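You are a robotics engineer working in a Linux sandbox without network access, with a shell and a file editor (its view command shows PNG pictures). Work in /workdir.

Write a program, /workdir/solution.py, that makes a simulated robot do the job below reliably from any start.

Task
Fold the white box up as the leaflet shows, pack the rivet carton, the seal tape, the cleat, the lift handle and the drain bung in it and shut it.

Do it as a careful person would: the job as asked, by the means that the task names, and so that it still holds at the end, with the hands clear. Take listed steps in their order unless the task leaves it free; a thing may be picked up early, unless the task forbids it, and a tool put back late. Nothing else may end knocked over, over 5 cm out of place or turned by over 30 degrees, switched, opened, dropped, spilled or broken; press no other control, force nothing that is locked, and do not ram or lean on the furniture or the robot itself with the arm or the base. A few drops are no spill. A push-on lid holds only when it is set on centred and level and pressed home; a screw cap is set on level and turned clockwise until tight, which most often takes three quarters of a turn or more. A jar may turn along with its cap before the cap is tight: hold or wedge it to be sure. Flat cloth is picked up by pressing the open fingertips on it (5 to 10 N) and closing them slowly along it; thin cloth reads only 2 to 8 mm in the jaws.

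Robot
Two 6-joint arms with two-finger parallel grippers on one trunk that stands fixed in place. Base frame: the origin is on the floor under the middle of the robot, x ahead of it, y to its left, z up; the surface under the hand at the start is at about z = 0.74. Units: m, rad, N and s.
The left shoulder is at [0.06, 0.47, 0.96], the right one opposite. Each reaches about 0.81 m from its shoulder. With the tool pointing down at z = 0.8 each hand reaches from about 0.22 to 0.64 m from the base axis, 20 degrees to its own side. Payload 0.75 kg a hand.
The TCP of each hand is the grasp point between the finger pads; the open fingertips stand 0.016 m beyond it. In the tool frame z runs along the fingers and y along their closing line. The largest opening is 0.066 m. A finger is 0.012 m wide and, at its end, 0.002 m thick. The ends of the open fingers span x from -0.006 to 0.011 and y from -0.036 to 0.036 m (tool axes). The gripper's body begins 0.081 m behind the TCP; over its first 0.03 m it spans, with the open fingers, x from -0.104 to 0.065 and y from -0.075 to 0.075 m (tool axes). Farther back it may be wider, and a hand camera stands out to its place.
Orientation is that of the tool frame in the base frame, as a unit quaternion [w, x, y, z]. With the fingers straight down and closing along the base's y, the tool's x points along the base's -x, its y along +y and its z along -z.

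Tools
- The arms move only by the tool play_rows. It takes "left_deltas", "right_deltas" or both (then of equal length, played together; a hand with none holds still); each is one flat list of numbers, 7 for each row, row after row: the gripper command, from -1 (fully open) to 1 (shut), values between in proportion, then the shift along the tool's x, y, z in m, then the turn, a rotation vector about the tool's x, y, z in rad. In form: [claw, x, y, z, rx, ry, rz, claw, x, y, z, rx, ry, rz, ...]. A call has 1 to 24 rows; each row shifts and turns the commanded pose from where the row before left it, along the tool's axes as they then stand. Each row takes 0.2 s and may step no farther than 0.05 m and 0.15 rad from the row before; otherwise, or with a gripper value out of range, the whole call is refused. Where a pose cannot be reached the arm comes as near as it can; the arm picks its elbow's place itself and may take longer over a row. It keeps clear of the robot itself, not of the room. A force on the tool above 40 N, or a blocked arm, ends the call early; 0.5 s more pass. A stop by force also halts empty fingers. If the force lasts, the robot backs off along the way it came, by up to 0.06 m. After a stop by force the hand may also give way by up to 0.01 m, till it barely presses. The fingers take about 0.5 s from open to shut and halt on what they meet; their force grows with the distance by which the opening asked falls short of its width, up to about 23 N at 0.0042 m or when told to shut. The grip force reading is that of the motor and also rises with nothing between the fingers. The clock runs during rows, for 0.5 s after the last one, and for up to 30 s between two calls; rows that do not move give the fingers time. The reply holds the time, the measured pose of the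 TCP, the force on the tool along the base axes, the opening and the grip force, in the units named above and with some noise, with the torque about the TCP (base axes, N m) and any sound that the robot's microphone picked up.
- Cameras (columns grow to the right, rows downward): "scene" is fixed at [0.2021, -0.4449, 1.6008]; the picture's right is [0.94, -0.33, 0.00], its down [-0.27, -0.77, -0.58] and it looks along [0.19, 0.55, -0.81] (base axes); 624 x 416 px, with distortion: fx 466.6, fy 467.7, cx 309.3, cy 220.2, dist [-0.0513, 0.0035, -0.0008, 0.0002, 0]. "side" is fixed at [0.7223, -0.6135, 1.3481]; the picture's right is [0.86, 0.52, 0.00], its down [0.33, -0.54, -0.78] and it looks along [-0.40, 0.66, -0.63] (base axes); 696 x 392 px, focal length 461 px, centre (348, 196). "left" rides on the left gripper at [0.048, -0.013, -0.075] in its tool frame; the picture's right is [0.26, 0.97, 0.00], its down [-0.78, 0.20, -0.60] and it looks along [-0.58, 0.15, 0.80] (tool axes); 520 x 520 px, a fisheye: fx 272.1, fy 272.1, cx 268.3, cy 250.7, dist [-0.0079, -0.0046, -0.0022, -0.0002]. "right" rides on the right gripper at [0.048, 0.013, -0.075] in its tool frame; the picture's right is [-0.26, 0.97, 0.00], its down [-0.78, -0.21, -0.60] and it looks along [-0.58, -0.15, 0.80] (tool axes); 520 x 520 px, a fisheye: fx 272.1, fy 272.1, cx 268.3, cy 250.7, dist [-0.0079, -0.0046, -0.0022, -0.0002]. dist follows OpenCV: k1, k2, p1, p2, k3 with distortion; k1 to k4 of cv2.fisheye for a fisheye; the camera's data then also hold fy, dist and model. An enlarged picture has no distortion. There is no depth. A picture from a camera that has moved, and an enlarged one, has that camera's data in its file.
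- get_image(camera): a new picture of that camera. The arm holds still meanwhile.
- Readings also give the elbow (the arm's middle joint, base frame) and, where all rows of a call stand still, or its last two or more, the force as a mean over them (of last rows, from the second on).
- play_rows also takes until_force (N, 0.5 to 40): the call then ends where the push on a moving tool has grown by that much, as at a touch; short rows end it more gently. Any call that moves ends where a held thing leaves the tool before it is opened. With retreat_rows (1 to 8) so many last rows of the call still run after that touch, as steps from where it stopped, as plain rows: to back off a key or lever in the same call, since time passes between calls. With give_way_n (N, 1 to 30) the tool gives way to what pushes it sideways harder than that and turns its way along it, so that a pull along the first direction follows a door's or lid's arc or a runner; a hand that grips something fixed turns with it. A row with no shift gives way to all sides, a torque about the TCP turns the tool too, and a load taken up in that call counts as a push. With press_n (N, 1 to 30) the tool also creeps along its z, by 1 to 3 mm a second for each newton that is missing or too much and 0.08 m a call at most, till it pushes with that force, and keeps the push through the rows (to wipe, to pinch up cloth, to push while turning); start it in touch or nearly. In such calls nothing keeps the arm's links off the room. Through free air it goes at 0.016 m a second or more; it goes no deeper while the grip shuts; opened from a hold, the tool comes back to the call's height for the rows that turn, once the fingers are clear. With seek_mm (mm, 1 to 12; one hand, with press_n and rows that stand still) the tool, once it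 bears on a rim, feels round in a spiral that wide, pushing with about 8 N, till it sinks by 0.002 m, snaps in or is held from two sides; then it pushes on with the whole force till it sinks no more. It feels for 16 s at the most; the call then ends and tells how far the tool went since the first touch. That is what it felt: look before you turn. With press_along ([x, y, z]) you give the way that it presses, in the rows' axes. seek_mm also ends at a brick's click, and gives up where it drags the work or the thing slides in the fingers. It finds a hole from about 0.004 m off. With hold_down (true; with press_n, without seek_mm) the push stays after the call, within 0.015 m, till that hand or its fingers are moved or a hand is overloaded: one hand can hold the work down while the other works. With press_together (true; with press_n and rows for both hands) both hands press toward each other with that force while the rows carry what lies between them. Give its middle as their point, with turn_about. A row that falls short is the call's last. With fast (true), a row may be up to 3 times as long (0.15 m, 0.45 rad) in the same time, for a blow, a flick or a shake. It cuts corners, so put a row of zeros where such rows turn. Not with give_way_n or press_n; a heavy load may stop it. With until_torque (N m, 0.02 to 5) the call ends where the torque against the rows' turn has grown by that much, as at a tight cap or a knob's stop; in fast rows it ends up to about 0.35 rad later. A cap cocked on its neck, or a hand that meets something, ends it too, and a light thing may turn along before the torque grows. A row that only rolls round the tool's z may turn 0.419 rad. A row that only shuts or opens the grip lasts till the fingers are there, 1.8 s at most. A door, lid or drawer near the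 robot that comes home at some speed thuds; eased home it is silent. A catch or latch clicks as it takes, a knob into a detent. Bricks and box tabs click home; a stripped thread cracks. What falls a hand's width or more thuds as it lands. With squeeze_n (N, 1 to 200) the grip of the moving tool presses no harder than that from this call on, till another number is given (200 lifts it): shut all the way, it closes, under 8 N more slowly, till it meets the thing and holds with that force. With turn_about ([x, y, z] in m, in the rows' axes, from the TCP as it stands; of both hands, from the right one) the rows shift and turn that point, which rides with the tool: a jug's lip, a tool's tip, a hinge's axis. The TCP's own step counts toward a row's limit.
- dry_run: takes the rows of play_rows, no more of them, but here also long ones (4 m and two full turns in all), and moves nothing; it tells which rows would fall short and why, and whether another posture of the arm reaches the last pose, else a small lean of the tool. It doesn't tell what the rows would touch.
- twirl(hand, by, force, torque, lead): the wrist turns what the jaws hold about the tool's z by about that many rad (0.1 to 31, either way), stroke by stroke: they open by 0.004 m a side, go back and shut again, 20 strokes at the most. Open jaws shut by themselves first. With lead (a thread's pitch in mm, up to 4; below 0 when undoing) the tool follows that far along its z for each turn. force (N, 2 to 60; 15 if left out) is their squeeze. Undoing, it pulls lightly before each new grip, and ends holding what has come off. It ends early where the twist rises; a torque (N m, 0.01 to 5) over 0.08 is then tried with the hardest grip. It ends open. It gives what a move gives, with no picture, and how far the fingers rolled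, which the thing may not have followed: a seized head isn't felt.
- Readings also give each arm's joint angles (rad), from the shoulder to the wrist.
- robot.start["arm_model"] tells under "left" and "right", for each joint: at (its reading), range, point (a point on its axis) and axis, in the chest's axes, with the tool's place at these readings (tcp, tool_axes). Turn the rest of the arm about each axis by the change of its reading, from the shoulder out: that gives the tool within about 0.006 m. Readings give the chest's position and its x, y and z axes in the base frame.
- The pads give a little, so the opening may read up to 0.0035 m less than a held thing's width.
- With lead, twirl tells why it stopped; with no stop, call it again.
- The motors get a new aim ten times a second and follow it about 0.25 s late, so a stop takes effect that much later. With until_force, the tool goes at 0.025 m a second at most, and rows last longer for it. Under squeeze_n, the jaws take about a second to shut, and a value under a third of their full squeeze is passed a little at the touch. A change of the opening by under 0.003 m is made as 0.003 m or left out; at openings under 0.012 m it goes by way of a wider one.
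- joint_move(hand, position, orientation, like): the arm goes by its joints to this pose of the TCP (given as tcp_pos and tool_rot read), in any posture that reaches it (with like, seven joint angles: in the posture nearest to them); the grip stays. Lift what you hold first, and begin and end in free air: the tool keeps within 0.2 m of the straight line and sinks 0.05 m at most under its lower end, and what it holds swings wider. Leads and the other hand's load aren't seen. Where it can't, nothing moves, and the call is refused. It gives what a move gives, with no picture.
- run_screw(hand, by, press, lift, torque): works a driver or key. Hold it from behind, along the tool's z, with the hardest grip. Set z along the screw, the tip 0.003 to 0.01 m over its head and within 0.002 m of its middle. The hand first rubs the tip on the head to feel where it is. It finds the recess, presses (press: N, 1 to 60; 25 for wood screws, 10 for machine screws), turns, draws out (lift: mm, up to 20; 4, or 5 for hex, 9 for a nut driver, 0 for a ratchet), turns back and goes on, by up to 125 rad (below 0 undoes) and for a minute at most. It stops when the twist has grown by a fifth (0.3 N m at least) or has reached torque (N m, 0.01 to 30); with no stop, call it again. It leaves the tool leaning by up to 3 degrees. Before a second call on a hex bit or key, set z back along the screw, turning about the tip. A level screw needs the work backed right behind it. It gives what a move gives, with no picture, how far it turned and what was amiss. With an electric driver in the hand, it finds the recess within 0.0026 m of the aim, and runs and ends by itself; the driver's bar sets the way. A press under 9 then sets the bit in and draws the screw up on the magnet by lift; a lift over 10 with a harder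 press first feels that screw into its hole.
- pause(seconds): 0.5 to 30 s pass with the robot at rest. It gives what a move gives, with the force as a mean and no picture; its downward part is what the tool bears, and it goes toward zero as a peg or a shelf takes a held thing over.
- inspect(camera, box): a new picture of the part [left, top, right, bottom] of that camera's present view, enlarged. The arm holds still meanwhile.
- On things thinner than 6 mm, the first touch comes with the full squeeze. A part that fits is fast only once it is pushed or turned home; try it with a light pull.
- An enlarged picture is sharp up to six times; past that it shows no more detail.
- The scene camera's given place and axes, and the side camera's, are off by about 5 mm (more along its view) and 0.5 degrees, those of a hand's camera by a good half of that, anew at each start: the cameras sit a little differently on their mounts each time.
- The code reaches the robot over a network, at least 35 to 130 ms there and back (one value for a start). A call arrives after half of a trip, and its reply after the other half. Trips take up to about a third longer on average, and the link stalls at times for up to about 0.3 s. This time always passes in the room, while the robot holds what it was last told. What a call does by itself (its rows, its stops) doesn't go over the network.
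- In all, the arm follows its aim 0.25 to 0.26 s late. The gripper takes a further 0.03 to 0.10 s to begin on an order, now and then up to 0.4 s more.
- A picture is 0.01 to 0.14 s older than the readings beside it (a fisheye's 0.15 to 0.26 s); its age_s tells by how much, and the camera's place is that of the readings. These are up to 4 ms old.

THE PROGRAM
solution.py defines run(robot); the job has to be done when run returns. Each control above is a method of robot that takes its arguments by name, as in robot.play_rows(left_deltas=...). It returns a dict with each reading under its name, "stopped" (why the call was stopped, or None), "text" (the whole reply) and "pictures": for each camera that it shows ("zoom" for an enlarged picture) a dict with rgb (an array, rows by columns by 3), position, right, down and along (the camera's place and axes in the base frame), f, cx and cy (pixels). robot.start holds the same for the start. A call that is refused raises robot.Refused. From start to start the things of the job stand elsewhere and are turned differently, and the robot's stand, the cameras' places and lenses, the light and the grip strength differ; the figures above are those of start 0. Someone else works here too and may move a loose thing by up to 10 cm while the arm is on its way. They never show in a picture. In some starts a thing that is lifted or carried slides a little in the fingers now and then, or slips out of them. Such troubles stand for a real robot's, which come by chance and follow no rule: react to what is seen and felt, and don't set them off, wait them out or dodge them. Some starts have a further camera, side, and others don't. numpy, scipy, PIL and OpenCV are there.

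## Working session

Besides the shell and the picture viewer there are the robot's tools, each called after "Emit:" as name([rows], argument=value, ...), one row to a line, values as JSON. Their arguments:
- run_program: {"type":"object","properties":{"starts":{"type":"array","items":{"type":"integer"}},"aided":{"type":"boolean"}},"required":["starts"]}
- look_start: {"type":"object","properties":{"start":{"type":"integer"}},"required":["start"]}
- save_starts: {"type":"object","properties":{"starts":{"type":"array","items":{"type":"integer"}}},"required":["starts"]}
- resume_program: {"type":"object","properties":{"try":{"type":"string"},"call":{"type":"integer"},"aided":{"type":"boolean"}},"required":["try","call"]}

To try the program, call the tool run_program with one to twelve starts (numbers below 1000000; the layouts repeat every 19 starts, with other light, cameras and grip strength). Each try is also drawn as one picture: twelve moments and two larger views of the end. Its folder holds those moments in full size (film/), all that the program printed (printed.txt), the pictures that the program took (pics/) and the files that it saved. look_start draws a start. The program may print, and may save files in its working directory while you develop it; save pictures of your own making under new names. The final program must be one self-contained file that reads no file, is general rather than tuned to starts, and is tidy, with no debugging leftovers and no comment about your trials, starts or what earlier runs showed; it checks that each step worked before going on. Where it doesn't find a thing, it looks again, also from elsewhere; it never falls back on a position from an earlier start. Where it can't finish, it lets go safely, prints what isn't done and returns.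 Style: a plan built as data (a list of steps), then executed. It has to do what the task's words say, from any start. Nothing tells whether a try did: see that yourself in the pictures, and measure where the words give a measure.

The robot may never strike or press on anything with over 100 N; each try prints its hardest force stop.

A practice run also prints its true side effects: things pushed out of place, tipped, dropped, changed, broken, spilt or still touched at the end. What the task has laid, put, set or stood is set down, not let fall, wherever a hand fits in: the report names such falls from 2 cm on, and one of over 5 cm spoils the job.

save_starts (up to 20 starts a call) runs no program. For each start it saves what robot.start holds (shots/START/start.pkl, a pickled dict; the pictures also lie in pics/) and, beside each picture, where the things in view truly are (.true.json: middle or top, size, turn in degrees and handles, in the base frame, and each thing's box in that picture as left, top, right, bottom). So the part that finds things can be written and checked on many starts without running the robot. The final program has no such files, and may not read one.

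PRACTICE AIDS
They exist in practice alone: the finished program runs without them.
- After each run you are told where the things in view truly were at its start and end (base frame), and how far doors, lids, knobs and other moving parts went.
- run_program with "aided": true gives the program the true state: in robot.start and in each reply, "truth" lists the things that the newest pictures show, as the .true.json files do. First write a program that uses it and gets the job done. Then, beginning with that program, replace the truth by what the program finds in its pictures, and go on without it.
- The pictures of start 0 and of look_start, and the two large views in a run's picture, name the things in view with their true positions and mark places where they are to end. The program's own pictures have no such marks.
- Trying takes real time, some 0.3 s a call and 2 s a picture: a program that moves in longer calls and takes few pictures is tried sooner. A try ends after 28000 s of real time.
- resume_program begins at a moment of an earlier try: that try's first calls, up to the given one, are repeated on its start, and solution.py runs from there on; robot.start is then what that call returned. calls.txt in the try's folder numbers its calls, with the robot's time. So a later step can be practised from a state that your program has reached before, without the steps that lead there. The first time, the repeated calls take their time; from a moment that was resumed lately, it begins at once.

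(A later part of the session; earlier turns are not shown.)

Emit:
resume_program(try="113_start333", call=78, aided=true)

```text
start 333: the program ran to its end; ended at 144 s after 11 calls; force stops 0; side effects: kit box inner is still touched; kit box right front ear is still touched; picture: runs/119_start333/film.png
truly, at the start (base frame, m): white box middle [0.361, 0.203, 0.741], turned 33.0 degrees; rivet carton middle [0.633, -0.126, 0.75], turned 114.0 degrees; white box inside top [0.36, 0.205, 0.743], turned 33.0 degrees; seal tape middle [0.407, -0.085, 0.749], turned -85.0 degrees; cleat middle [0.513, -0.008, 0.749], turned 67.0 degrees; lift handle middle [0.262, -0.1, 0.75], turned -104.0 degrees; drain bung middle [0.391, -0.158, 0.75], turned -30.0 degrees; white box left side middle [0.255, 0.135, 0.741], turned to 0.0 degrees (shut 90.0, open 0.0); white box front wall middle [0.416, 0.118, 0.741], turned to -0.0 degrees (shut 90.0, open 0.0); white box back wall middle [0.306, 0.288, 0.741], turned to -0.0 degrees (shut 90.0, open 0.0); white box left front ear middle [0.31, 0.049, 0.741], turned to -0.0 degrees (shut 90.0, open 0.0); white box left back ear middle [0.2, 0.22, 0.741], turned to 0.0 degrees (shut 90.0, open 0.0); lamp rocker middle [0.37, -0.33, 0.759], turned -87.0 degrees; white box wall top middle [0.431, 0.095, 0.741], turned to -0.0 degrees (shut 90.0, open 0.0); white box inner wall middle [0.445, 0.071, 0.741], turned to -0.0 degrees (shut 90.0, open 0.0); white box right side middle [0.467, 0.271, 0.741], turned to 0.0 degrees (shut 90.0, open 0.0)
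truly, at the end (base frame, m): white box middle [0.311, 0.226, 0.742], turned 26.0 degrees; rivet carton middle [0.633, -0.126, 0.75], turned 114.0 degrees; white box inside top [0.31, 0.228, 0.743], turned 26.0 degrees; seal tape middle [0.407, -0.085, 0.749], turned -85.0 degrees; cleat middle [0.513, -0.008, 0.749], turned 67.0 degrees; lift handle middle [0.262, -0.1, 0.75], turned -104.0 degrees; drain bung middle [0.391, -0.158, 0.75], turned -30.0 degrees; white box right front ear middle [0.469, 0.19, 0.743], turned to 1.6 degrees (shut 90.0, open 0.0); white box inner wall middle [0.38, 0.086, 0.741], turned to 0.5 degrees (shut 90.0, open 0.0); white box wall top middle [0.368, 0.11, 0.742], turned to 0.2 degrees (shut 90.0, open 0.0); white box front wall middle [0.355, 0.135, 0.742], turned to -0.9 degrees (shut 90.0, open 0.0); white box left front ear middle [0.243, 0.079, 0.742], turned to 0.0 degrees (shut 90.0, open 0.0); white box right side middle [0.424, 0.282, 0.742], turned to -0.0 degrees (shut 90.0, open 0.0); white box left side middle [0.197, 0.17, 0.742], turned to 0.0 degrees (shut 90.0, open 0.0); white box right back ear middle [0.379, 0.372, 0.742], turned to 0.2 degrees (shut 90.0, open 0.0); white box back wall middle [0.266, 0.317, 0.742], turned to 0.2 degrees (shut 90.0, open 0.0)
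truly, parts that move: white box left side turns from 90 (shut) to 0 (open) degrees: 0 at the start, 0 to 0 on the way, 0 at the end; white box front wall turns from 90 (shut) to 0 (open) degrees: -0 at the start, -0.9 to -0 on the way, -0.9 at the end; white box back wall turns from 90 (shut) to 0 (open) degrees: -0 at the start, -0 to 0.2 on the way, 0.2 at the end; white box left front ear turns from 90 (shut) to 0 (open) degrees: -0 at the start, -0 to -0 on the way, 0 at the end; white box left back ear turns from 90 (shut) to 0 (open) degrees: 0 at the start, 0 to 0 on the way, 0 at the end; white box wall top turns from 90 (shut) to 0 (open) degrees: -0 at the start, -0 to 0.2 on the way, 0.2 at the end; white box inner wall turns from 90 (shut) to 0 (open) degrees: -0 at the start, -0 to 0.5 on the way, 0.5 at the end; white box right side turns from 90 (shut) to 0 (open) degrees: 0 at the start, 0 to 0.1 on the way, -0 at the end
```

```bash
cd /workdir; cp /tmp/solution_109.py solution.py; cut -c1-160 runs/119*/out.txt
```

```text
7 right things@0
82 pin | l [ 127.3 -129.2    0.6] e[-0.   0.3  0.6] F[ 0.2 -3.5  0.6] g50.0 | r [ -47.2 -171.5    3.7] e[ 2.8 -3.5 -0.9] F[-5.8 -3.1 18.7] g0.0
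84 shut | l [ 128.5 -128.4    0.2] e[6.5 2.1 0.6] F[ 6.5 -7.3  3.4] g35.9
     grip 18.6 rot [-0.2 -0.3 -0.1]
    pic 85 off[3 5]0
  !! call 87 ['stopped in row 6 (left hand): the held thing left the tool; the commanded pose is now the measured one'] stopped in row 6 (left hand): the held t
87 36 | l [ 120.  -123.6    8.3] e[ 0.   6.9 -4.8] F[1.1 1.  4.4] g27.0
     grip 0.0 rot [-0.2  4.2  1.8]
    pic 88 off[-4  7]2
== snap 89 end t=143.7
```

```bash
cd /workdir; cat > dev/x6.py <<'E'
def trial(self, s, pitch=0, tilt=-1.5, shut=12, down=17, inward=7, squeeze=200, skew=0, back=0, v=-129.5, top=12):
    rig, name = self.rig, SIDES[s]
    self.make_room(lambda box: [{"left": [ear_pinch(box, s, 105, -166, 50, 0)] + ear_roll(box, s, (25, 48))}, side_hands(box, s)], rising=name)
    self.park("right")
    self.go("left", ear_pinch(self.box, s, 105, -166, 50, 0), 0.014)
    self.watch("left")
    box = self.box
    def P(u=105.2, v=-130.5, gap=36, force=5):
        out, b = polar(gap / 2, skew)
        return at(box, (s * (u + out), v - b, 0 if force else 1), lean(pitch, 90), 90 - s * skew, gap, -force * UP)
    def R(a, d, i, b=0): return swung(box, name, P(), a).but(gap=0.028, push=rz(box.yaw) @ [-i * s, -b, -d])
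    rig.move(speed=0.03, left=P(105, -164, 50, 0))
    rig.creep("left", [P(102.3, w, 50, 0) for w in (-158, -153, -149, -145, -141, -136, -130)])
    rig.move(speed=0.03, left=swung(box, name, P(102.3, v, 50, shut), tilt))
    rig.move(rest=1, squeeze=squeeze, left=swung(box, name, P(104, force=shut), tilt).but(gap=0.028)); g = rig.gap('left')
    rig.move(speed=0.06, squeeze=squeeze, left=[R(5, (shut + down) / 2, inward / 2, back / 2), R(top, down, inward, back)])
    out = []
    for k in range(3):
        if k: rig.wait(1.5)
        rig.look('left'); out.append(true_angle('right side' if s > 0 else 'left side'))
    z = rig.tip('left')[:3, 2] @ rz(box.yaw)
    res = f"g{g * 1000:.1f}>{rig.gap('left') * 1000:.1f} hand {np.degrees(np.arctan2(s * z[0], -z[2])):.1f} side {out} {truth_line()[:16]} F{np.array(rig.reply['left_ft_force']) @ rz(box.yaw)}"
    rig.move(left=[R(0, 5, 0), R(0, 0, 0).but(gap=0.044)])
    self.lift('left'); self.watch('left', shift=0.045)
    return res
def experiment(self):
    self.lift('left')
    for s, kw in VARIANTS:
        try: print('TRIAL', s, kw, trial(self, s, **kw))
        except Trouble as e:
            print('TRIAL', s, kw, e); self.stand_back(); self.find_box([])
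VARIANTS = [(1, k) for k in (dict(tilt=0, shut=5), {}, dict(pitch=-5), dict(pitch=5), dict(squeeze=12), dict(skew=4), dict(skew=-5), dict(inward=0), dict(inward=14, down=24), dict(back=8), dict(v=-126), {})] + [(-1, dict(tilt=0, shut=5)), (-1, {})]
E
python3 dev/mk.py x6 113_start333 78
```

```text
(no output)
```

Emit:
resume_program(try="113_start333", call=78, aided=true)

```text
start 333: the program ran to its end; ended at 803 s after 543 calls; force stops 0; side effects: none; picture: runs/120_start333/film.png
truly, at the start (base frame, m): white box middle [0.361, 0.203, 0.741], turned 33.0 degrees; rivet carton middle [0.633, -0.126, 0.75], turned 114.0 degrees; white box inside top [0.36, 0.205, 0.743], turned 33.0 degrees; seal tape middle [0.407, -0.085, 0.749], turned -85.0 degrees; cleat middle [0.513, -0.008, 0.749], turned 67.0 degrees; lift handle middle [0.262, -0.1, 0.75], turned -104.0 degrees; drain bung middle [0.391, -0.158, 0.75], turned -30.0 degrees; white box left side middle [0.255, 0.135, 0.741], turned to 0.0 degrees (shut 90.0, open 0.0); white box front wall middle [0.416, 0.118, 0.741], turned to -0.0 degrees (shut 90.0, open 0.0); white box back wall middle [0.306, 0.288, 0.741], turned to -0.0 degrees (shut 90.0, open 0.0); white box left front ear middle [0.31, 0.049, 0.741], turned to -0.0 degrees (shut 90.0, open 0.0); white box left back ear middle [0.2, 0.22, 0.741], turned to 0.0 degrees (shut 90.0, open 0.0); lamp rocker middle [0.37, -0.33, 0.759], turned -87.0 degrees; white box wall top middle [0.431, 0.095, 0.741], turned to -0.0 degrees (shut 90.0, open 0.0); white box inner wall middle [0.445, 0.071, 0.741], turned to -0.0 degrees (shut 90.0, open 0.0); white box right side middle [0.467, 0.271, 0.741], turned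 to 0.0 degrees (shut 90.0, open 0.0)
truly, at the end (base frame, m): white box middle [0.422, 0.199, 0.742], turned -7.0 degrees; rivet carton middle [0.633, -0.126, 0.75], turned 114.0 degrees; white box inside top [0.422, 0.201, 0.743], turned -7.0 degrees; seal tape middle [0.407, -0.085, 0.749], turned -85.0 degrees; cleat middle [0.513, -0.008, 0.749], turned 67.0 degrees; lift handle middle [0.262, -0.1, 0.75], turned -104.0 degrees; drain bung middle [0.391, -0.158, 0.75], turned -30.0 degrees; white box left front ear middle [0.284, 0.113, 0.742], turned to 0.1 degrees (shut 90.0, open 0.0); white box wall top middle [0.406, 0.071, 0.742], turned to -0.0 degrees (shut 90.0, open 0.0); white box inner wall middle [0.403, 0.043, 0.742], turned to 0.0 degrees (shut 90.0, open 0.0); white box front wall middle [0.41, 0.098, 0.742], turned to -0.0 degrees (shut 90.0, open 0.0); white box left side middle [0.297, 0.214, 0.742], turned to 1.3 degrees (shut 90.0, open 0.0); white box left back ear middle [0.309, 0.314, 0.742], turned to 0.0 degrees (shut 90.0, open 0.0); white box right front ear middle [0.534, 0.082, 0.742], turned to 0.1 degrees (shut 90.0, open 0.0); white box back wall middle [0.434, 0.299, 0.741], turned to 0.0 degrees (shut 90.0, open 0.0); white box right side middle [0.547, 0.183, 0.742], turned to 0.1 degrees (shut 90.0, open 0.0)
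truly, parts that move: white box left side turns from 90 (shut) to 0 (open) degrees: 0 at the start, 0 to 10.7 on the way, 1.3 at the end; white box front wall turns from 90 (shut) to 0 (open) degrees: -0 at the start, -0 to -0 on the way, -0 at the end; white box back wall turns from 90 (shut) to 0 (open) degrees: -0 at the start, -0.2 to -0 on the way, 0 at the end; white box left front ear turns from 90 (shut) to 0 (open) degrees: -0 at the start, -0.5 to 0.1 on the way, 0.1 at the end; white box left back ear turns from 90 (shut) to 0 (open) degrees: 0 at the start, 0 to 0 on the way, 0 at the end; white box wall top turns from 90 (shut) to 0 (open) degrees: -0 at the start, -0.1 to -0 on the way, -0 at the end; white box inner wall turns from 90 (shut) to 0 (open) degrees: -0 at the start, -0 to 0.1 on the way, 0 at the end; white box right side turns from 90 (shut) to 0 (open) degrees: 0 at the start, -0.1 to 10.6 on the way, 0.1 at the end
```

```bash
cd /workdir; cp /tmp/solution_109.py solution.py; grep -E "TRIAL|Error|File" runs/120*/out.txt | cut -c1-170
```

```text
TRIAL 1 {'tilt': 0, 'shut': 5} g34.3>34.0 hand 10.0 side [9.6, 9.6, 9.6] off[-20  -6]7 fa F[ 5.4 -5.3  9.7]
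TRIAL 1 {} g34.6>33.8 hand 10.2 side [9.8, 9.8, 9.8] off[-16  -4]7 fa F[ 4.9 -4.5  9.5]
TRIAL 1 {'pitch': -5} g34.6>34.0 hand 10.7 side [10.2, 10.5, 10.5] off[-14  -3]7 fa F[ 6.3 -4.1 11.9]
TRIAL 1 {'pitch': 5} g34.0>27.0 hand 10.3 side [9.5, -0.1, -0.1] off[-18  -2]9 F[ 5.  -3.3 10.8]
TRIAL 1 {'squeeze': 12} g35.4>28.1 hand 10.6 side [0.3, 0.3, 0.3] off[-12  -1]6 F[-0.7 -1.   2.1]
TRIAL 1 {'skew': 4} g33.8>33.2 hand 10.3 side [9.6, 9.6, 9.6] off[-10   1]4 fa F[ 5.4 -4.9 11.8]
TRIAL 1 {'skew': -5} g33.8>33.2 hand 10.2 side [9.5, 9.7, 9.7] off[-30 -23]15 f F[ 4.9 -3.7 12. ]
TRIAL 1 {'inward': 0} g34.8>34.0 hand 11.5 side [10.5, 10.6, 10.5] off[-8 -5]6 far= F[ 4.5 -5.3  9.9]
TRIAL 1 {'inward': 14, 'down': 24} g34.6>34.0 hand 8.9 side [8.7, 8.7, 8.7] off[-25  -6]8 fa F[ 6.8 -4.6 17.7]
TRIAL 1 {'back': 8} g34.3>33.8 hand 10.3 side [8.6, 8.7, 8.6] off[-20 -11]7 fa F[ 4.2 -1.7  9.2]
TRIAL 1 {'v': -126} g34.8>34.3 hand 10.4 side [9.9, 9.9, 9.9] off[-16  -5]6 fa F[ 5.3 -4.7 10.6]
TRIAL 1 {} g34.8>33.8 hand 10.2 side [9.4, 9.5, 9.5] off[-18  -6]7 fa F[ 4.5 -5.1  9.9]
TRIAL -1 {'tilt': 0, 'shut': 5} g34.6>34.3 hand 10.7 side [10.6, 10.7, 10.6] off[ 12 -10]-6 n F[-7.7  6.9 21.6]
TRIAL -1 {} g34.6>33.8 hand 10.7 side [10.5, 10.6, 10.6] off[ 10 -11]-6 n F[-7.6  3.5 18.5]
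```

```bash
cd /workdir; python3 - <<'E'
import sys; sys.path.insert(0,'dev')
from ed import *
ed('x6','''    for k in range(3):
        if k: rig.wait(1.5)
        rig.look('left'); out.append(true_angle('right side' if s > 0 else 'left side'))
''','''    for k in (200, 18, 16, 14, 12, 10, 8, 6, 4):
        if k < 200: rig.move(squeeze=k, left=rig.goal['left'])
        rig.look('left'); a = true_angle('right side' if s > 0 else 'left side')
        if a < 4: break
        out = out[:1] + [(k, rig.reply['left_gripper_force'], a)]
''')
s=open('dev/x6.py').read(); s=s[:s.index('VARIANTS = ')]+'''VARIANTS = [(1, k) for k in (dict(tilt=0, shut=5), {}, dict(pitch=-4), dict(pitch=-8), dict(pitch=-14), dict(skew=4), dict(inward=0), dict(inward=14, down=26, top=13), dict(inward=4, down=26), dict(v=-126), dict(v=-126, pitch=-4, skew=3), dict(tilt=-3))] + [(-1, dict(tilt=0, shut=5)), (-1, dict(pitch=-4))]
'''; open('dev/x6.py','w').write(s)
E
python3 dev/mk.py x6 113_start333 78
```

```text
(no output)
```

Emit:
resume_program(try="113_start333", call=78, aided=true)

```text
start 333: the program ran to its end; ended at 813 s after 674 calls; force stops 0; side effects: none; picture: runs/121_start333/film.png
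truly, at the start (base frame, m): white box middle [0.361, 0.203, 0.741], turned 33.0 degrees; rivet carton middle [0.633, -0.126, 0.75], turned 114.0 degrees; white box inside top [0.36, 0.205, 0.743], turned 33.0 degrees; seal tape middle [0.407, -0.085, 0.749], turned -85.0 degrees; cleat middle [0.513, -0.008, 0.749], turned 67.0 degrees; lift handle middle [0.262, -0.1, 0.75], turned -104.0 degrees; drain bung middle [0.391, -0.158, 0.75], turned -30.0 degrees; white box left side middle [0.255, 0.135, 0.741], turned to 0.0 degrees (shut 90.0, open 0.0); white box front wall middle [0.416, 0.118, 0.741], turned to -0.0 degrees (shut 90.0, open 0.0); white box back wall middle [0.306, 0.288, 0.741], turned to -0.0 degrees (shut 90.0, open 0.0); white box left front ear middle [0.31, 0.049, 0.741], turned to -0.0 degrees (shut 90.0, open 0.0); white box left back ear middle [0.2, 0.22, 0.741], turned to 0.0 degrees (shut 90.0, open 0.0); lamp rocker middle [0.37, -0.33, 0.759], turned -87.0 degrees; white box wall top middle [0.431, 0.095, 0.741], turned to -0.0 degrees (shut 90.0, open 0.0); white box inner wall middle [0.445, 0.071, 0.741], turned to -0.0 degrees (shut 90.0, open 0.0); white box right side middle [0.467, 0.271, 0.741], turned to 0.0 degrees (shut 90.0, open 0.0)
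truly, at the end (base frame, m): white box middle [0.413, 0.207, 0.742], turned 1.0 degrees; rivet carton middle [0.633, -0.126, 0.75], turned 114.0 degrees; white box inside top [0.413, 0.209, 0.743], turned 1.0 degrees; seal tape middle [0.407, -0.085, 0.749], turned -85.0 degrees; cleat middle [0.513, -0.008, 0.749], turned 67.0 degrees; lift handle middle [0.262, -0.1, 0.75], turned -104.0 degrees; drain bung middle [0.391, -0.158, 0.75], turned -30.0 degrees; white box left front ear middle [0.288, 0.103, 0.742], turned to -0.1 degrees (shut 90.0, open 0.0); white box wall top middle [0.414, 0.078, 0.742], turned to -0.0 degrees (shut 90.0, open 0.0); white box inner wall middle [0.415, 0.05, 0.742], turned to 0.0 degrees (shut 90.0, open 0.0); white box front wall middle [0.414, 0.106, 0.742], turned to 0.0 degrees (shut 90.0, open 0.0); white box left side middle [0.287, 0.205, 0.742], turned to 1.2 degrees (shut 90.0, open 0.0); white box left back ear middle [0.286, 0.306, 0.742], turned to 0.0 degrees (shut 90.0, open 0.0); white box right front ear middle [0.54, 0.106, 0.742], turned to 0.0 degrees (shut 90.0, open 0.0); white box back wall middle [0.412, 0.308, 0.742], turned to -0.0 degrees (shut 90.0, open 0.0); white box right side middle [0.539, 0.208, 0.742], turned to 0.1 degrees (shut 90.0, open 0.0)
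truly, parts that move: white box left side turns from 90 (shut) to 0 (open) degrees: 0 at the start, 0 to 10.7 on the way, 1.2 at the end; white box front wall turns from 90 (shut) to 0 (open) degrees: -0 at the start, -0.1 to -0 on the way, 0 at the end; white box back wall turns from 90 (shut) to 0 (open) degrees: -0 at the start, -0.2 to -0 on the way, -0 at the end; white box left front ear turns from 90 (shut) to 0 (open) degrees: -0 at the start, -0.7 to 0.1 on the way, -0.1 at the end; white box left back ear turns from 90 (shut) to 0 (open) degrees: 0 at the start, 0 to 0 on the way, 0 at the end; white box wall top turns from 90 (shut) to 0 (open) degrees: -0 at the start, -0.1 to -0 on the way, -0 at the end; white box inner wall turns from 90 (shut) to 0 (open) degrees: -0 at the start, -0 to 0.1 on the way, 0 at the end; white box right side turns from 90 (shut) to 0 (open) degrees: 0 at the start, -0.3 to 10.8 on the way, 0.1 at the end
```

```bash
cd /workdir; cp /tmp/solution_109.py solution.py; grep -E "TRIAL|Error|File" runs/121*/out.txt | sed 's/ F\[.*//' | cut -c1-170
```

```text
TRIAL 1 {'tilt': 0, 'shut': 5} g34.8>34.6 hand 10.4 side [(200, 20.0, 9.6), (4, 4.9, 9.4)] off[-19  -4]6 fa
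TRIAL 1 {} g34.8>34.3 hand 10.5 side [(200, 18.7, 9.5), (4, 4.3, 9.5)] off[-17  -6]8 fa
TRIAL 1 {'pitch': -4} g34.3>34.0 hand 10.7 side [(200, 19.8, 9.9), (4, 5.0, 9.4)] off[-18  -3]8 fa
TRIAL 1 {'pitch': -8} g34.8>34.3 hand 11.2 side [(200, 19.1, 10.7), (4, 4.3, 10.7)] off[-13  -2]7 fa
TRIAL 1 {'pitch': -14} g34.8>29.7 hand 11.2 side [(200, 19.0, 10.3), (10, 11.4, 9.5)] off[-15  -3]8
TRIAL 1 {'skew': 4} g33.8>33.8 hand 10.5 side [(200, 20.4, 9.9), (4, 4.8, 9.9)] off[-9  2]4 far=
TRIAL 1 {'inward': 0} g34.8>28.4 hand 11.5 side [(200, 20.0, 10.4), (6, 6.4, 10.3)] off[-9 -4]7
TRIAL 1 {'inward': 14, 'down': 26, 'top': 13} g34.8>34.3 hand 10.3 side [(200, 19.6, 9.7), (4, 4.1, 9.7)] off[-22  -6]8 fa
TRIAL 1 {'inward': 4, 'down': 26} g34.8>34.3 hand 10.8 side [(200, 19.7, 10.1), (4, 4.4, 10.2)] off[-13  -5]7 fa
TRIAL 1 {'v': -126} g34.8>34.6 hand 10.5 side [(200, 19.1, 9.6), (4, 4.3, 9.8)] off[-18  -6]7 fa
TRIAL 1 {'v': -126, 'pitch': -4, 'skew': 3} g34.6>34.3 hand 10.6 side [(200, 20.8, 10.3), (4, 4.6, 9.8)] off[-11   2]4 fa
TRIAL 1 {'tilt': -3} g34.0>33.5 hand 10.5 side [(200, 18.1, 9.4), (4, 4.1, 9.2)] off[-18  -4]8 fa
TRIAL -1 {'tilt': 0, 'shut': 5} g34.6>34.8 hand 11.0 side [(200, 20.6, 10.4), (4, 4.7, 10.5)] off[11 -9]-6 nea
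TRIAL -1 {'pitch': -4} g35.1>34.6 hand 10.9 side [(200, 19.9, 10.7), (4, 4.7, 10.7)] off[ 8 -7]-5 nea
```

```bash
cd /workdir; python3 - <<'E'
import sys; sys.path.insert(0,'dev')
from ed import *
put('moves','''
def ear_pinch(box, s, u=105.2, v=-130.5, gap=36, force=10):
    """The jaws across the end of a flat front ear, their leading corners lowest; the inner finger at u, in the slit."""
    return at(box, (s * (u + gap / 2), v, 0 if force else 1), lean(5, -90), 90, gap, -force * UP)
''')
ed('job','ear_roll(box, s, [5], 8) + ear_roll(box, s, (12, 24, 36, 48), 17))','ear_roll(box, s, [5], 12) + ear_roll(box, s, (12, 24, 36, 48), 17))')
E
sed 's/UNTIL, TRIES = 99, 5/UNTIL, TRIES = 3, 2/' dev/all.py > dev/x5.py; python3 dev/mk.py x5
```

```text
(no output)
```

Emit:
run_program(starts=[333,319,312,322], aided=true)

```text
start 333: the program ran to its end; ended at 304 s after 202 calls; force stops 0; side effects: none; picture: runs/122_start333/film.png
truly, at the start (base frame, m): white box middle [0.361, 0.203, 0.741], turned 33.0 degrees; rivet carton middle [0.633, -0.126, 0.75], turned 114.0 degrees; white box inside top [0.36, 0.205, 0.743], turned 33.0 degrees; seal tape middle [0.407, -0.085, 0.749], turned -85.0 degrees; cleat middle [0.513, -0.008, 0.749], turned 67.0 degrees; lift handle middle [0.262, -0.1, 0.75], turned -104.0 degrees; drain bung middle [0.391, -0.158, 0.75], turned -30.0 degrees; white box left side middle [0.255, 0.135, 0.741], turned to 0.0 degrees (shut 90.0, open 0.0); white box front wall middle [0.416, 0.118, 0.741], turned to -0.0 degrees (shut 90.0, open 0.0); white box back wall middle [0.306, 0.288, 0.741], turned to -0.0 degrees (shut 90.0, open 0.0); white box left front ear middle [0.31, 0.049, 0.741], turned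 to -0.0 degrees (shut 90.0, open 0.0); white box left back ear middle [0.2, 0.22, 0.741], turned to 0.0 degrees (shut 90.0, open 0.0); lamp rocker middle [0.37, -0.33, 0.759], turned -87.0 degrees; white box wall top middle [0.431, 0.095, 0.741], turned to -0.0 degrees (shut 90.0, open 0.0); white box inner wall middle [0.445, 0.071, 0.741], turned to -0.0 degrees (shut 90.0, open 0.0); white box right side middle [0.467, 0.271, 0.741], turned to 0.0 degrees (shut 90.0, open 0.0)
truly, at the end (base frame, m): white box middle [0.308, 0.182, 0.742], turned 41.0 degrees; rivet carton middle [0.633, -0.126, 0.75], turned 114.0 degrees; white box inside top [0.307, 0.183, 0.743], turned 41.0 degrees; seal tape middle [0.407, -0.085, 0.749], turned -85.0 degrees; cleat middle [0.513, -0.008, 0.749], turned 67.0 degrees; lift handle middle [0.262, -0.1, 0.75], turned -104.0 degrees; drain bung middle [0.391, -0.158, 0.75], turned -30.0 degrees; white box right side middle [0.403, 0.265, 0.742], turned to 0.0 degrees (shut 90.0, open 0.0); white box right front ear middle [0.47, 0.187, 0.742], turned to 0.0 degrees (shut 90.0, open 0.0); white box right back ear middle [0.337, 0.341, 0.742], turned to 0.0 degrees (shut 90.0, open 0.0); white box front wall middle [0.374, 0.106, 0.742], turned to -0.0 degrees (shut 90.0, open 0.0); white box wall top middle [0.392, 0.085, 0.742], turned to -0.2 degrees (shut 90.0, open 0.0); white box back wall middle [0.241, 0.259, 0.742], turned to 0.0 degrees (shut 90.0, open 0.0); white box inner wall middle [0.41, 0.064, 0.742], turned to 0.2 degrees (shut 90.0, open 0.0); white box right lid wing middle [0.264, 0.409, 0.742], turned to 0.0 degrees (shut 90.0, open 0.0); white box lid middle [0.178, 0.331, 0.741], turned to 0.0 degrees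 (shut 90.0, open 0.0)
truly, parts that move: white box left side turns from 90 (shut) to 0 (open) degrees: 0 at the start, 0 to 0.4 on the way, 0.4 at the end; white box front wall turns from 90 (shut) to 0 (open) degrees: -0 at the start, -0.1 to -0 on the way, -0 at the end; white box back wall turns from 90 (shut) to 0 (open) degrees: -0 at the start, -0.1 to -0 on the way, 0 at the end; white box left front ear turns from 90 (shut) to 0 (open) degrees: -0 at the start, -0 to -0 on the way, 0 at the end; white box left back ear turns from 90 (shut) to 0 (open) degrees: 0 at the start, 0 to 0 on the way, 0 at the end; white box wall top turns from 90 (shut) to 0 (open) degrees: -0 at the start, -0.2 to -0 on the way, -0.2 at the end; white box inner wall turns from 90 (shut) to 0 (open) degrees: -0 at the start, -0 to 0.3 on the way, 0.2 at the end; white box right side turns from 90 (shut) to 0 (open) degrees: 0 at the start, -0.1 to 0.1 on the way, 0 at the end

start 319: the program ran to its end; ended at 278 s after 166 calls; force stops 0; side effects: kit box front is still touched; picture: runs/122_start319/film.png
truly, at the start (base frame, m): white box middle [0.329, 0.251, 0.741], turned 28.0 degrees; rivet carton middle [0.441, -0.058, 0.75], turned -123.0 degrees; white box inside top [0.328, 0.252, 0.743], turned 28.0 degrees; seal tape middle [0.401, -0.154, 0.749], turned -178.0 degrees; cleat middle [0.583, -0.077, 0.749], turned 124.0 degrees; lift handle middle [0.279, -0.141, 0.75], turned -32.0 degrees; drain bung middle [0.281, -0.037, 0.75], turned 15.0 degrees; lamp rocker middle [0.32, -0.28, 0.759], turned -87.0 degrees; white box front wall middle [0.376, 0.161, 0.741], turned to -0.0 degrees (shut 90.0, open 0.0); white box wall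 top middle [0.389, 0.136, 0.741], turned to -0.0 degrees (shut 90.0, open 0.0); white box back wall middle [0.281, 0.34, 0.741], turned to -0.0 degrees (shut 90.0, open 0.0); white box right side middle [0.44, 0.309, 0.741], turned to 0.0 degrees (shut 90.0, open 0.0); white box left side middle [0.217, 0.192, 0.741], turned to 0.0 degrees (shut 90.0, open 0.0); voltmeter middle [0.405, -0.295, 0.754], turned -86.0 degrees; white box inner wall middle [0.401, 0.112, 0.741], turned to -0.0 degrees (shut 90.0, open 0.0); white box right front ear middle [0.488, 0.219, 0.741], turned to -0.0 degrees (shut 90.0, open 0.0)
truly, at the end (base frame, m): white box middle [0.4, 0.197, 0.742], turned 8.0 degrees; rivet carton middle [0.441, -0.058, 0.75], turned -123.0 degrees; white box inside top [0.399, 0.199, 0.743], turned 8.0 degrees; seal tape middle [0.401, -0.154, 0.749], turned -178.0 degrees; cleat middle [0.583, -0.077, 0.749], turned 124.0 degrees; lift handle middle [0.279, -0.141, 0.75], turned -32.0 degrees; drain bung middle [0.281, -0.037, 0.75], turned 15.0 degrees; white box front wall middle [0.414, 0.097, 0.741], turned to -0.0 degrees (shut 90.0, open 0.0); white box wall top middle [0.418, 0.07, 0.741], turned to 0.2 degrees (shut 90.0, open 0.0); white box inner wall middle [0.422, 0.043, 0.742], turned to 0.2 degrees (shut 90.0, open 0.0); white box left front ear middle [0.307, 0.081, 0.766], turned to -11.7 degrees (shut 90.0, open 0.0); white box left side middle [0.298, 0.182, 0.766], turned to 86.3 degrees (shut 90.0, open 0.0); white box right front ear middle [0.522, 0.112, 0.766], turned to -12.1 degrees (shut 90.0, open 0.0); white box left back ear middle [0.278, 0.281, 0.766], turned to -12.0 degrees (shut 90.0, open 0.0); white box right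 side middle [0.501, 0.212, 0.766], turned to 87.7 degrees (shut 90.0, open 0.0); white box back wall middle [0.385, 0.298, 0.742], turned to -0.0 degrees (shut 90.0, open 0.0)
truly, parts that move: white box front wall turns from 90 (shut) to 0 (open) degrees: -0 at the start, -0 to 0.1 on the way, -0 at the end; white box wall top turns from 90 (shut) to 0 (open) degrees: -0 at the start, -0.2 to 0.2 on the way, 0.2 at the end; white box back wall turns from 90 (shut) to 0 (open) degrees: -0 at the start, -0 to 0.2 on the way, -0 at the end; white box right side turns from 90 (shut) to 0 (open) degrees: 0 at the start, 0 to 150.1 on the way, 87.7 at the end; white box left side turns from 90 (shut) to 0 (open) degrees: 0 at the start, 0 to 149.2 on the way, 86.3 at the end; white box inner wall turns from 90 (shut) to 0 (open) degrees: -0 at the start, -0 to 0.3 on the way, 0.2 at the end; white box right front ear turns from 90 (shut) to 0 (open) degrees: -0 at the start, -33.8 to -0 on the way, -12.1 at the end; white box lid turns from 90 (shut) to 0 (open) degrees: -0 at the start, -0 to -0 on the way, -0 at the end

start 312: the program ran to its end; ended at 277 s after 168 calls; force stops 0; side effects: kit box front is still touched; picture: runs/122_start312/film.png
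truly, at the start (base frame, m): white box middle [0.414, 0.066, 0.741], turned -7.0 degrees; rivet carton middle [0.511, -0.313, 0.75], turned 100.0 degrees; white box inside top [0.415, 0.068, 0.743], turned -7.0 degrees; seal tape middle [0.512, -0.201, 0.749], turned 89.0 degrees; cleat middle [0.635, -0.118, 0.749], turned 175.0 degrees; lift handle middle [0.582, -0.198, 0.75], turned 102.0 degrees; drain bung middle [0.42, -0.189, 0.75], turned 17.0 degrees; white box left side middle [0.289, 0.081, 0.741], turned to 0.0 degrees (shut 90.0, open 0.0); lamp rocker middle [0.37, -0.38, 0.759], turned -87.0 degrees; white box inner wall middle [0.396, -0.089, 0.741], turned to -0.0 degrees (shut 90.0, open 0.0); white box left front ear middle [0.277, -0.021, 0.741], turned to -0.0 degrees (shut 90.0, open 0.0); white box front wall middle [0.402, -0.034, 0.741], turned to -0.0 degrees (shut 90.0, open 0.0); white box wall top middle [0.399, -0.062, 0.741], turned to -0.0 degrees (shut 90.0, open 0.0); white box left back ear middle [0.301, 0.181, 0.741], turned to 0.0 degrees (shut 90.0, open 0.0); white box back wall middle [0.426, 0.167, 0.741], turned to -0.0 degrees (shut 90.0, open 0.0); voltmeter middle [0.455, -0.395, 0.754], turned -86.0 degrees
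truly, at the end (base frame, m): white box middle [0.442, 0.197, 0.742], turned -12.0 degrees; rivet carton middle [0.511, -0.313, 0.75], turned 100.0 degrees; white box inside top [0.442, 0.198, 0.743], turned -12.0 degrees; seal tape middle [0.512, -0.201, 0.749], turned 89.0 degrees; cleat middle [0.635, -0.118, 0.749], turned 175.0 degrees; lift handle middle [0.582, -0.198, 0.75], turned 102.0 degrees; drain bung middle [0.42, -0.189, 0.75], turned 17.0 degrees; white box front wall middle [0.421, 0.098, 0.741], turned to -0.0 degrees (shut 90.0, open 0.0); white box wall top middle [0.415, 0.07, 0.741], turned to 0.3 degrees (shut 90.0, open 0.0); white box inner wall middle [0.409, 0.044, 0.742], turned to 0.4 degrees (shut 90.0, open 0.0); white box left front ear middle [0.315, 0.119, 0.765], turned to -8.4 degrees (shut 90.0, open 0.0); white box left side middle [0.34, 0.218, 0.766], turned to 84.1 degrees (shut 90.0, open 0.0); white box right front ear middle [0.526, 0.075, 0.766], turned to -9.7 degrees (shut 90.0, open 0.0); white box left back ear middle [0.357, 0.317, 0.765], turned to -8.6 degrees (shut 90.0, open 0.0); white box right side middle [0.543, 0.175, 0.766], turned to 86.0 degrees (shut 90.0, open 0.0); white box back wall middle [0.463, 0.296, 0.742], turned to -0.0 degrees (shut 90.0, open 0.0)
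truly, parts that move: white box left side turns from 90 (shut) to 0 (open) degrees: 0 at the start, 0 to 147.5 on the way, 84.1 at the end; white box inner wall turns from 90 (shut) to 0 (open) degrees: -0 at the start, -0 to 0.7 on the way, 0.4 at the end; white box left front ear turns from 90 (shut) to 0 (open) degrees: -0 at the start, -25.8 to -0 on the way, -8.4 at the end; white box front wall turns from 90 (shut) to 0 (open) degrees: -0 at the start, -0.1 to -0 on the way, -0 at the end; white box wall top turns from 90 (shut) to 0 (open) degrees: -0 at the start, -0.6 to 0.3 on the way, 0.3 at the end; white box left back ear turns from 90 (shut) to 0 (open) degrees: 0 at the start, -26.1 to 0.3 on the way, -8.6 at the end; white box back wall turns from 90 (shut) to 0 (open) degrees: -0 at the start, -0 to 0.1 on the way, -0 at the end; white box left lid wing turns from 90 (shut) to 0 (open) degrees: 0 at the start, 0 to 0.1 on the way, 0.1 at the end

start 322: the program ran to its end; ended at 241 s after 146 calls; force stops 0; side effects: kit box front is still touched; picture: runs/122_start322/film.png
truly, at the start (base frame, m): white box middle [0.362, 0.187, 0.741], turned 16.0 degrees; rivet carton middle [0.283, -0.16, 0.75], turned -20.0 degrees; white box inside top [0.362, 0.188, 0.743], turned 16.0 degrees; seal tape middle [0.555, -0.169, 0.749], turned 166.0 degrees; cleat middle [0.403, -0.036, 0.749], turned -156.0 degrees; lift handle middle [0.431, -0.117, 0.75], turned -31.0 degrees; drain bung middle [0.292, -0.063, 0.75], turned 0.0 degrees; lamp rocker middle [0.37, -0.33, 0.759], turned -87.0 degrees; white box left front ear middle [0.27, 0.053, 0.741], turned to -0.0 degrees (shut 90.0, open 0.0); white box left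 side middle [0.241, 0.151, 0.741], turned to 0.0 degrees (shut 90.0, open 0.0); lamp rocker middle [0.37, -0.386, 0.759], turned -94.0 degrees; voltmeter middle [0.455, -0.345, 0.754], turned -86.0 degrees; white box front wall middle [0.391, 0.09, 0.741], turned to -0.0 degrees (shut 90.0, open 0.0); white box wall top middle [0.399, 0.063, 0.741], turned to -0.0 degrees (shut 90.0, open 0.0); white box inner wall middle [0.407, 0.037, 0.741], turned to -0.0 degrees (shut 90.0, open 0.0); white box left back ear middle [0.213, 0.248, 0.741], turned to 0.0 degrees (shut 90.0, open 0.0)
truly, at the end (base frame, m): white box middle [0.422, 0.195, 0.742], turned -4.0 degrees; rivet carton middle [0.283, -0.16, 0.75], turned -20.0 degrees; white box inside top [0.422, 0.197, 0.743], turned -4.0 degrees; seal tape middle [0.555, -0.169, 0.749], turned 166.0 degrees; cleat middle [0.403, -0.036, 0.749], turned -156.0 degrees; lift handle middle [0.431, -0.117, 0.75], turned -31.0 degrees; drain bung middle [0.292, -0.063, 0.75], turned 0.0 degrees; white box front wall middle [0.416, 0.094, 0.741], turned to -0.0 degrees (shut 90.0, open 0.0); white box wall top middle [0.414, 0.066, 0.742], turned to 1.2 degrees (shut 90.0, open 0.0); white box inner wall middle [0.412, 0.039, 0.742], turned to 0.4 degrees (shut 90.0, open 0.0); white box left front ear middle [0.308, 0.1, 0.765], turned to -8.0 degrees (shut 90.0, open 0.0); white box left side middle [0.318, 0.202, 0.766], turned to 83.9 degrees (shut 90.0, open 0.0); white box right front ear middle [0.524, 0.086, 0.766], turned to -10.0 degrees (shut 90.0, open 0.0); white box left back ear middle [0.321, 0.302, 0.765], turned to -8.2 degrees (shut 90.0, open 0.0); white box right side middle [0.525, 0.189, 0.766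], turned to 86.2 degrees (shut 90.0, open 0.0); white box back wall middle [0.429, 0.296, 0.742], turned to -0.0 degrees (shut 90.0, open 0.0)
truly, parts that move: white box left front ear turns from 90 (shut) to 0 (open) degrees: -0 at the start, -25.4 to 0.1 on the way, -8 at the end; white box left side turns from 90 (shut) to 0 (open) degrees: 0 at the start, 0 to 147.4 on the way, 83.9 at the end; white box front wall turns from 90 (shut) to 0 (open) degrees: -0 at the start, -1.9 to 0.2 on the way, -0 at the end; white box wall top turns from 90 (shut) to 0 (open) degrees: -0 at the start, -0 to 1.3 on the way, 1.2 at the end; white box inner wall turns from 90 (shut) to 0 (open) degrees: -0 at the start, -0 to 0.4 on the way, 0.4 at the end; white box left back ear turns from 90 (shut) to 0 (open) degrees: 0 at the start, -25.6 to 0.3 on the way, -8.2 at the end; white box lid flap turns from 90 (shut) to 0 (open) degrees: 0 at the start, 0 to 0 on the way, 0 at the end; white box lid turns from 90 (shut) to 0 (open) degrees: 0 at the start, 0 to 0 on the way, 0 at the end
```

```bash
cd /workdir; cp /tmp/solution_109.py solution.py; for d in runs/122*; do echo $d; grep -E -A1 "shut \||roll \||TROUBLE" $d/out.txt | grep -v '^--' | cut -c1-90; done
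```

```text
runs/122_start312
81 shut | l [ 124.7 -126.6    1.1] e[2.7 3.9 1.1] F[ 7.1 -4.9  6.8] g34.7
  !! call 82 ['stopped in row 9 (left hand): the held thing left the tool; the commanded p
83 roll | l [ 112.4 -124.7   11.6] e[-4.7  5.8 -5.1] F[-6.6 10.2 30. ] g24.8
    pic 84 off[-16  -3]9 far=9
144 shut | l [-124.9 -128.9    0.9] e[-2.9  1.6  0.9] F[-7.2  6.3 17.6] g34.3
145 roll | l [-110.9 -133.6   14.3] e[ 6.2 -3.1 -2.3] F[-9.6  6.  24.9] g33.8
    pic 146 off[ 24 -12]-6 near=44
runs/122_start319
81 shut | l [ 126.6 -128.     0.5] e[4.6 2.5 0.5] F[ 4.8 -5.8  5.8] g35.0
  !! call 82 ['stopped in row 8 (left hand): the held thing left the tool; the commanded p
83 roll | l [ 113.4 -126.1   11.1] e[-3.7  4.4 -5.5] F[-0.1  6.3 23.7] g23.7
    pic 84 off[-17  -2]8 far=8
142 shut | l [-124.9 -129.8    0.7] e[-2.9  0.7  0.7] F[-4.1  9.7 19.4] g35.2
143 roll | l [-116.1 -131.9   14.4] e[ 1.  -1.4 -2.2] F[-9.7 11.1 26.7] g34.7
    pic 144 off[6 1]-1 near=45
runs/122_start322
69 shut | l [ 126.2 -127.4    0.7] e[4.2 3.1 0.7] F[ 3.2 -0.7  4.6] g35.0
  !! call 70 ['stopped in row 11 (left hand): the held thing left the tool; the commanded 
70 roll | l [ 114.3 -125.7   12.1] e[-2.8  4.8 -4.5] F[-2.9  8.9 25.7] g27.6
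    pic 71 off[-17  -2]7 far=18
123 shut | l [-126.1 -129.5    0.6] e[-4.1  1.   0.6] F[-6.1  8.9 16.9] g34.8
124 roll | l [-113.7 -134.8   14.1] e[ 3.4 -4.3 -2.5] F[-9.4  6.4 23.5] g34.3
    pic 125 off[ 14 -10]-5 near=44
runs/122_start333
129 shut | l [ 125.6 -127.9    0.3] e[3.6 2.6 0.3] F[ 4.9 -5.2  5.1] g34.8
  !! call 130 ['stopped in row 6 (left hand): the held thing left the tool; the commanded 
131 roll | l [ 115.2 -125.8   10.6] e[-1.9  4.7 -6. ] F[ 1.4  3.3 21.1] g25.1
    pic 132 off[-23  -4]10
  TROUBLE 139 fold the far side up - the side did not come off the table ['fold_side', 'st
    pic 140 off[-1  2]0
191 shut | l [ 127.7 -127.3    0.2] e[5.7 3.2 0.2] F[ 5.5 -5.7  4.1] g34.8
  !! call 192 ['stopped in row 6 (left hand): the held thing left the tool; the commanded 
193 roll | l [ 117.2 -126.6   11. ] e[ 0.1  3.9 -5.6] F[ 1.9  3.  21.4] g24.8
    pic 194 off[-21  -6]11
  TROUBLE 201 fold the far side up - the side did not come off the table ['fold_side', 'st
    pic 202 off[0 2]0
```

```bash
cd /workdir && cmp solution.py /tmp/solution_109.py && echo same && wc -l solution.py dev/*.py && diff /tmp/dev_ctx16/moves.py dev/moves.py; diff /tmp/dev_ctx16/job.py dev/job.py; ls runs | tail -30
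```

```text
same
  2186 solution.py
    17 dev/all.py
   171 dev/base.py
   133 dev/body.py
    24 dev/body0.py
    27 dev/cal0.py
   117 dev/devtools.py
    35 dev/dry.py
    20 dev/e1.py
     5 dev/e10.py
    27 dev/e11.py
    12 dev/e12.py
    12 dev/e13.py
     4 dev/e14.py
    25 dev/e15.py
    25 dev/e15_works.py
    12 dev/e16.py
    20 dev/e2.py
    13 dev/e3.py
    16 dev/e4.py
    22 dev/e5.py
    16 dev/e6.py
    36 dev/e7.py
    30 dev/e8.py
    20 dev/e9.py
    26 dev/ed.py
    21 dev/evs.py
    23 dev/evsight.py
    20 dev/evt.py
    28 dev/evw.py
    14 dev/final.py
    16 dev/fing0.py
    46 dev/fing1.py
    57 dev/flatfit.py
    13 dev/geo0.py
    11 dev/inside.py
   683 dev/job.py
   311 dev/job_old.py
    18 dev/kin0.py
    14 dev/load.py
     6 dev/mk.py
    14 dev/mont.py
    12 dev/moved.py
   256 dev/moves.py
    17 dev/off.py
    67 dev/packing.py
     5 dev/pinchpics.py
    11 dev/poses.py
    10 dev/q0.py
    21 dev/rect0.py
     9 dev/rewatch.py
   251 dev/rig.py
    12 dev/sag0.py
    32 dev/sag1.py
    16 dev/sag2.py
    13 dev/sag3.py
    35 dev/simple.py
    18 dev/t_top.py
    23 dev/t_vis.py
    31 dev/tail.py
   146 dev/things.py
     8 dev/tips.py
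     8 dev/tscan.py
   476 dev/vision.py
    39 dev/vt.py
    18 dev/world.py
    21 dev/x1.py
    12 dev/x2.py
    32 dev/x3.py
    44 dev/x4.py
    17 dev/x5.py
    34 dev/x6.py
  6040 total
42,44c42,44
< def ear_pinch(box, s, u=105.2, v=-130.5, gap=36, force=5):
<     """The jaws across the end of a flat front ear, the inner finger at u, in the slit beside it."""
<     return at(box, (s * (u + gap / 2), v, 0 if force else 1), -UP, 90, gap, -force * UP)
---
> def ear_pinch(box, s, u=105.2, v=-130.5, gap=36, force=10):
>     """The jaws across the end of a flat front ear, their leading corners lowest; the inner finger at u, in the slit."""
>     return at(box, (s * (u + gap / 2), v, 0 if force else 1), lean(5, -90), 90, gap, -force * UP)
244,245c244,247
<         rig.move(speed=0.06, rest=3, left=[ear_pinch(box, s, 104).but(gap=0.028)] * 2 + ear_roll(box, s, [5], 8)
<                  + ear_roll(box, s, (12, 24, 36, 48), 17))
---
>         rig.move(rest=1, left=ear_pinch(box, s, 104).but(gap=0.028))
>         show("shut", "left")
>         require(rig.gap("left") > 0.031, "the jaws missed the ear")
>         rig.move(speed=0.06, rest=3, left=ear_roll(box, s, [5], 12) + ear_roll(box, s, (12, 24, 36, 48), 17))
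110_start333
110_start335
110_start336
110_start337
110_start339
110_start340
110_start341
110_start343
110_start357
111_start333
112_start301
112_start312
112_start322
112_start333
113_start333
114_start301
114_start312
114_start322
114_start333
115_start333
116_start333
117_start333
118_start333
119_start333
120_start333
121_start333
122_start312
122_start319
122_start322
122_start333
```

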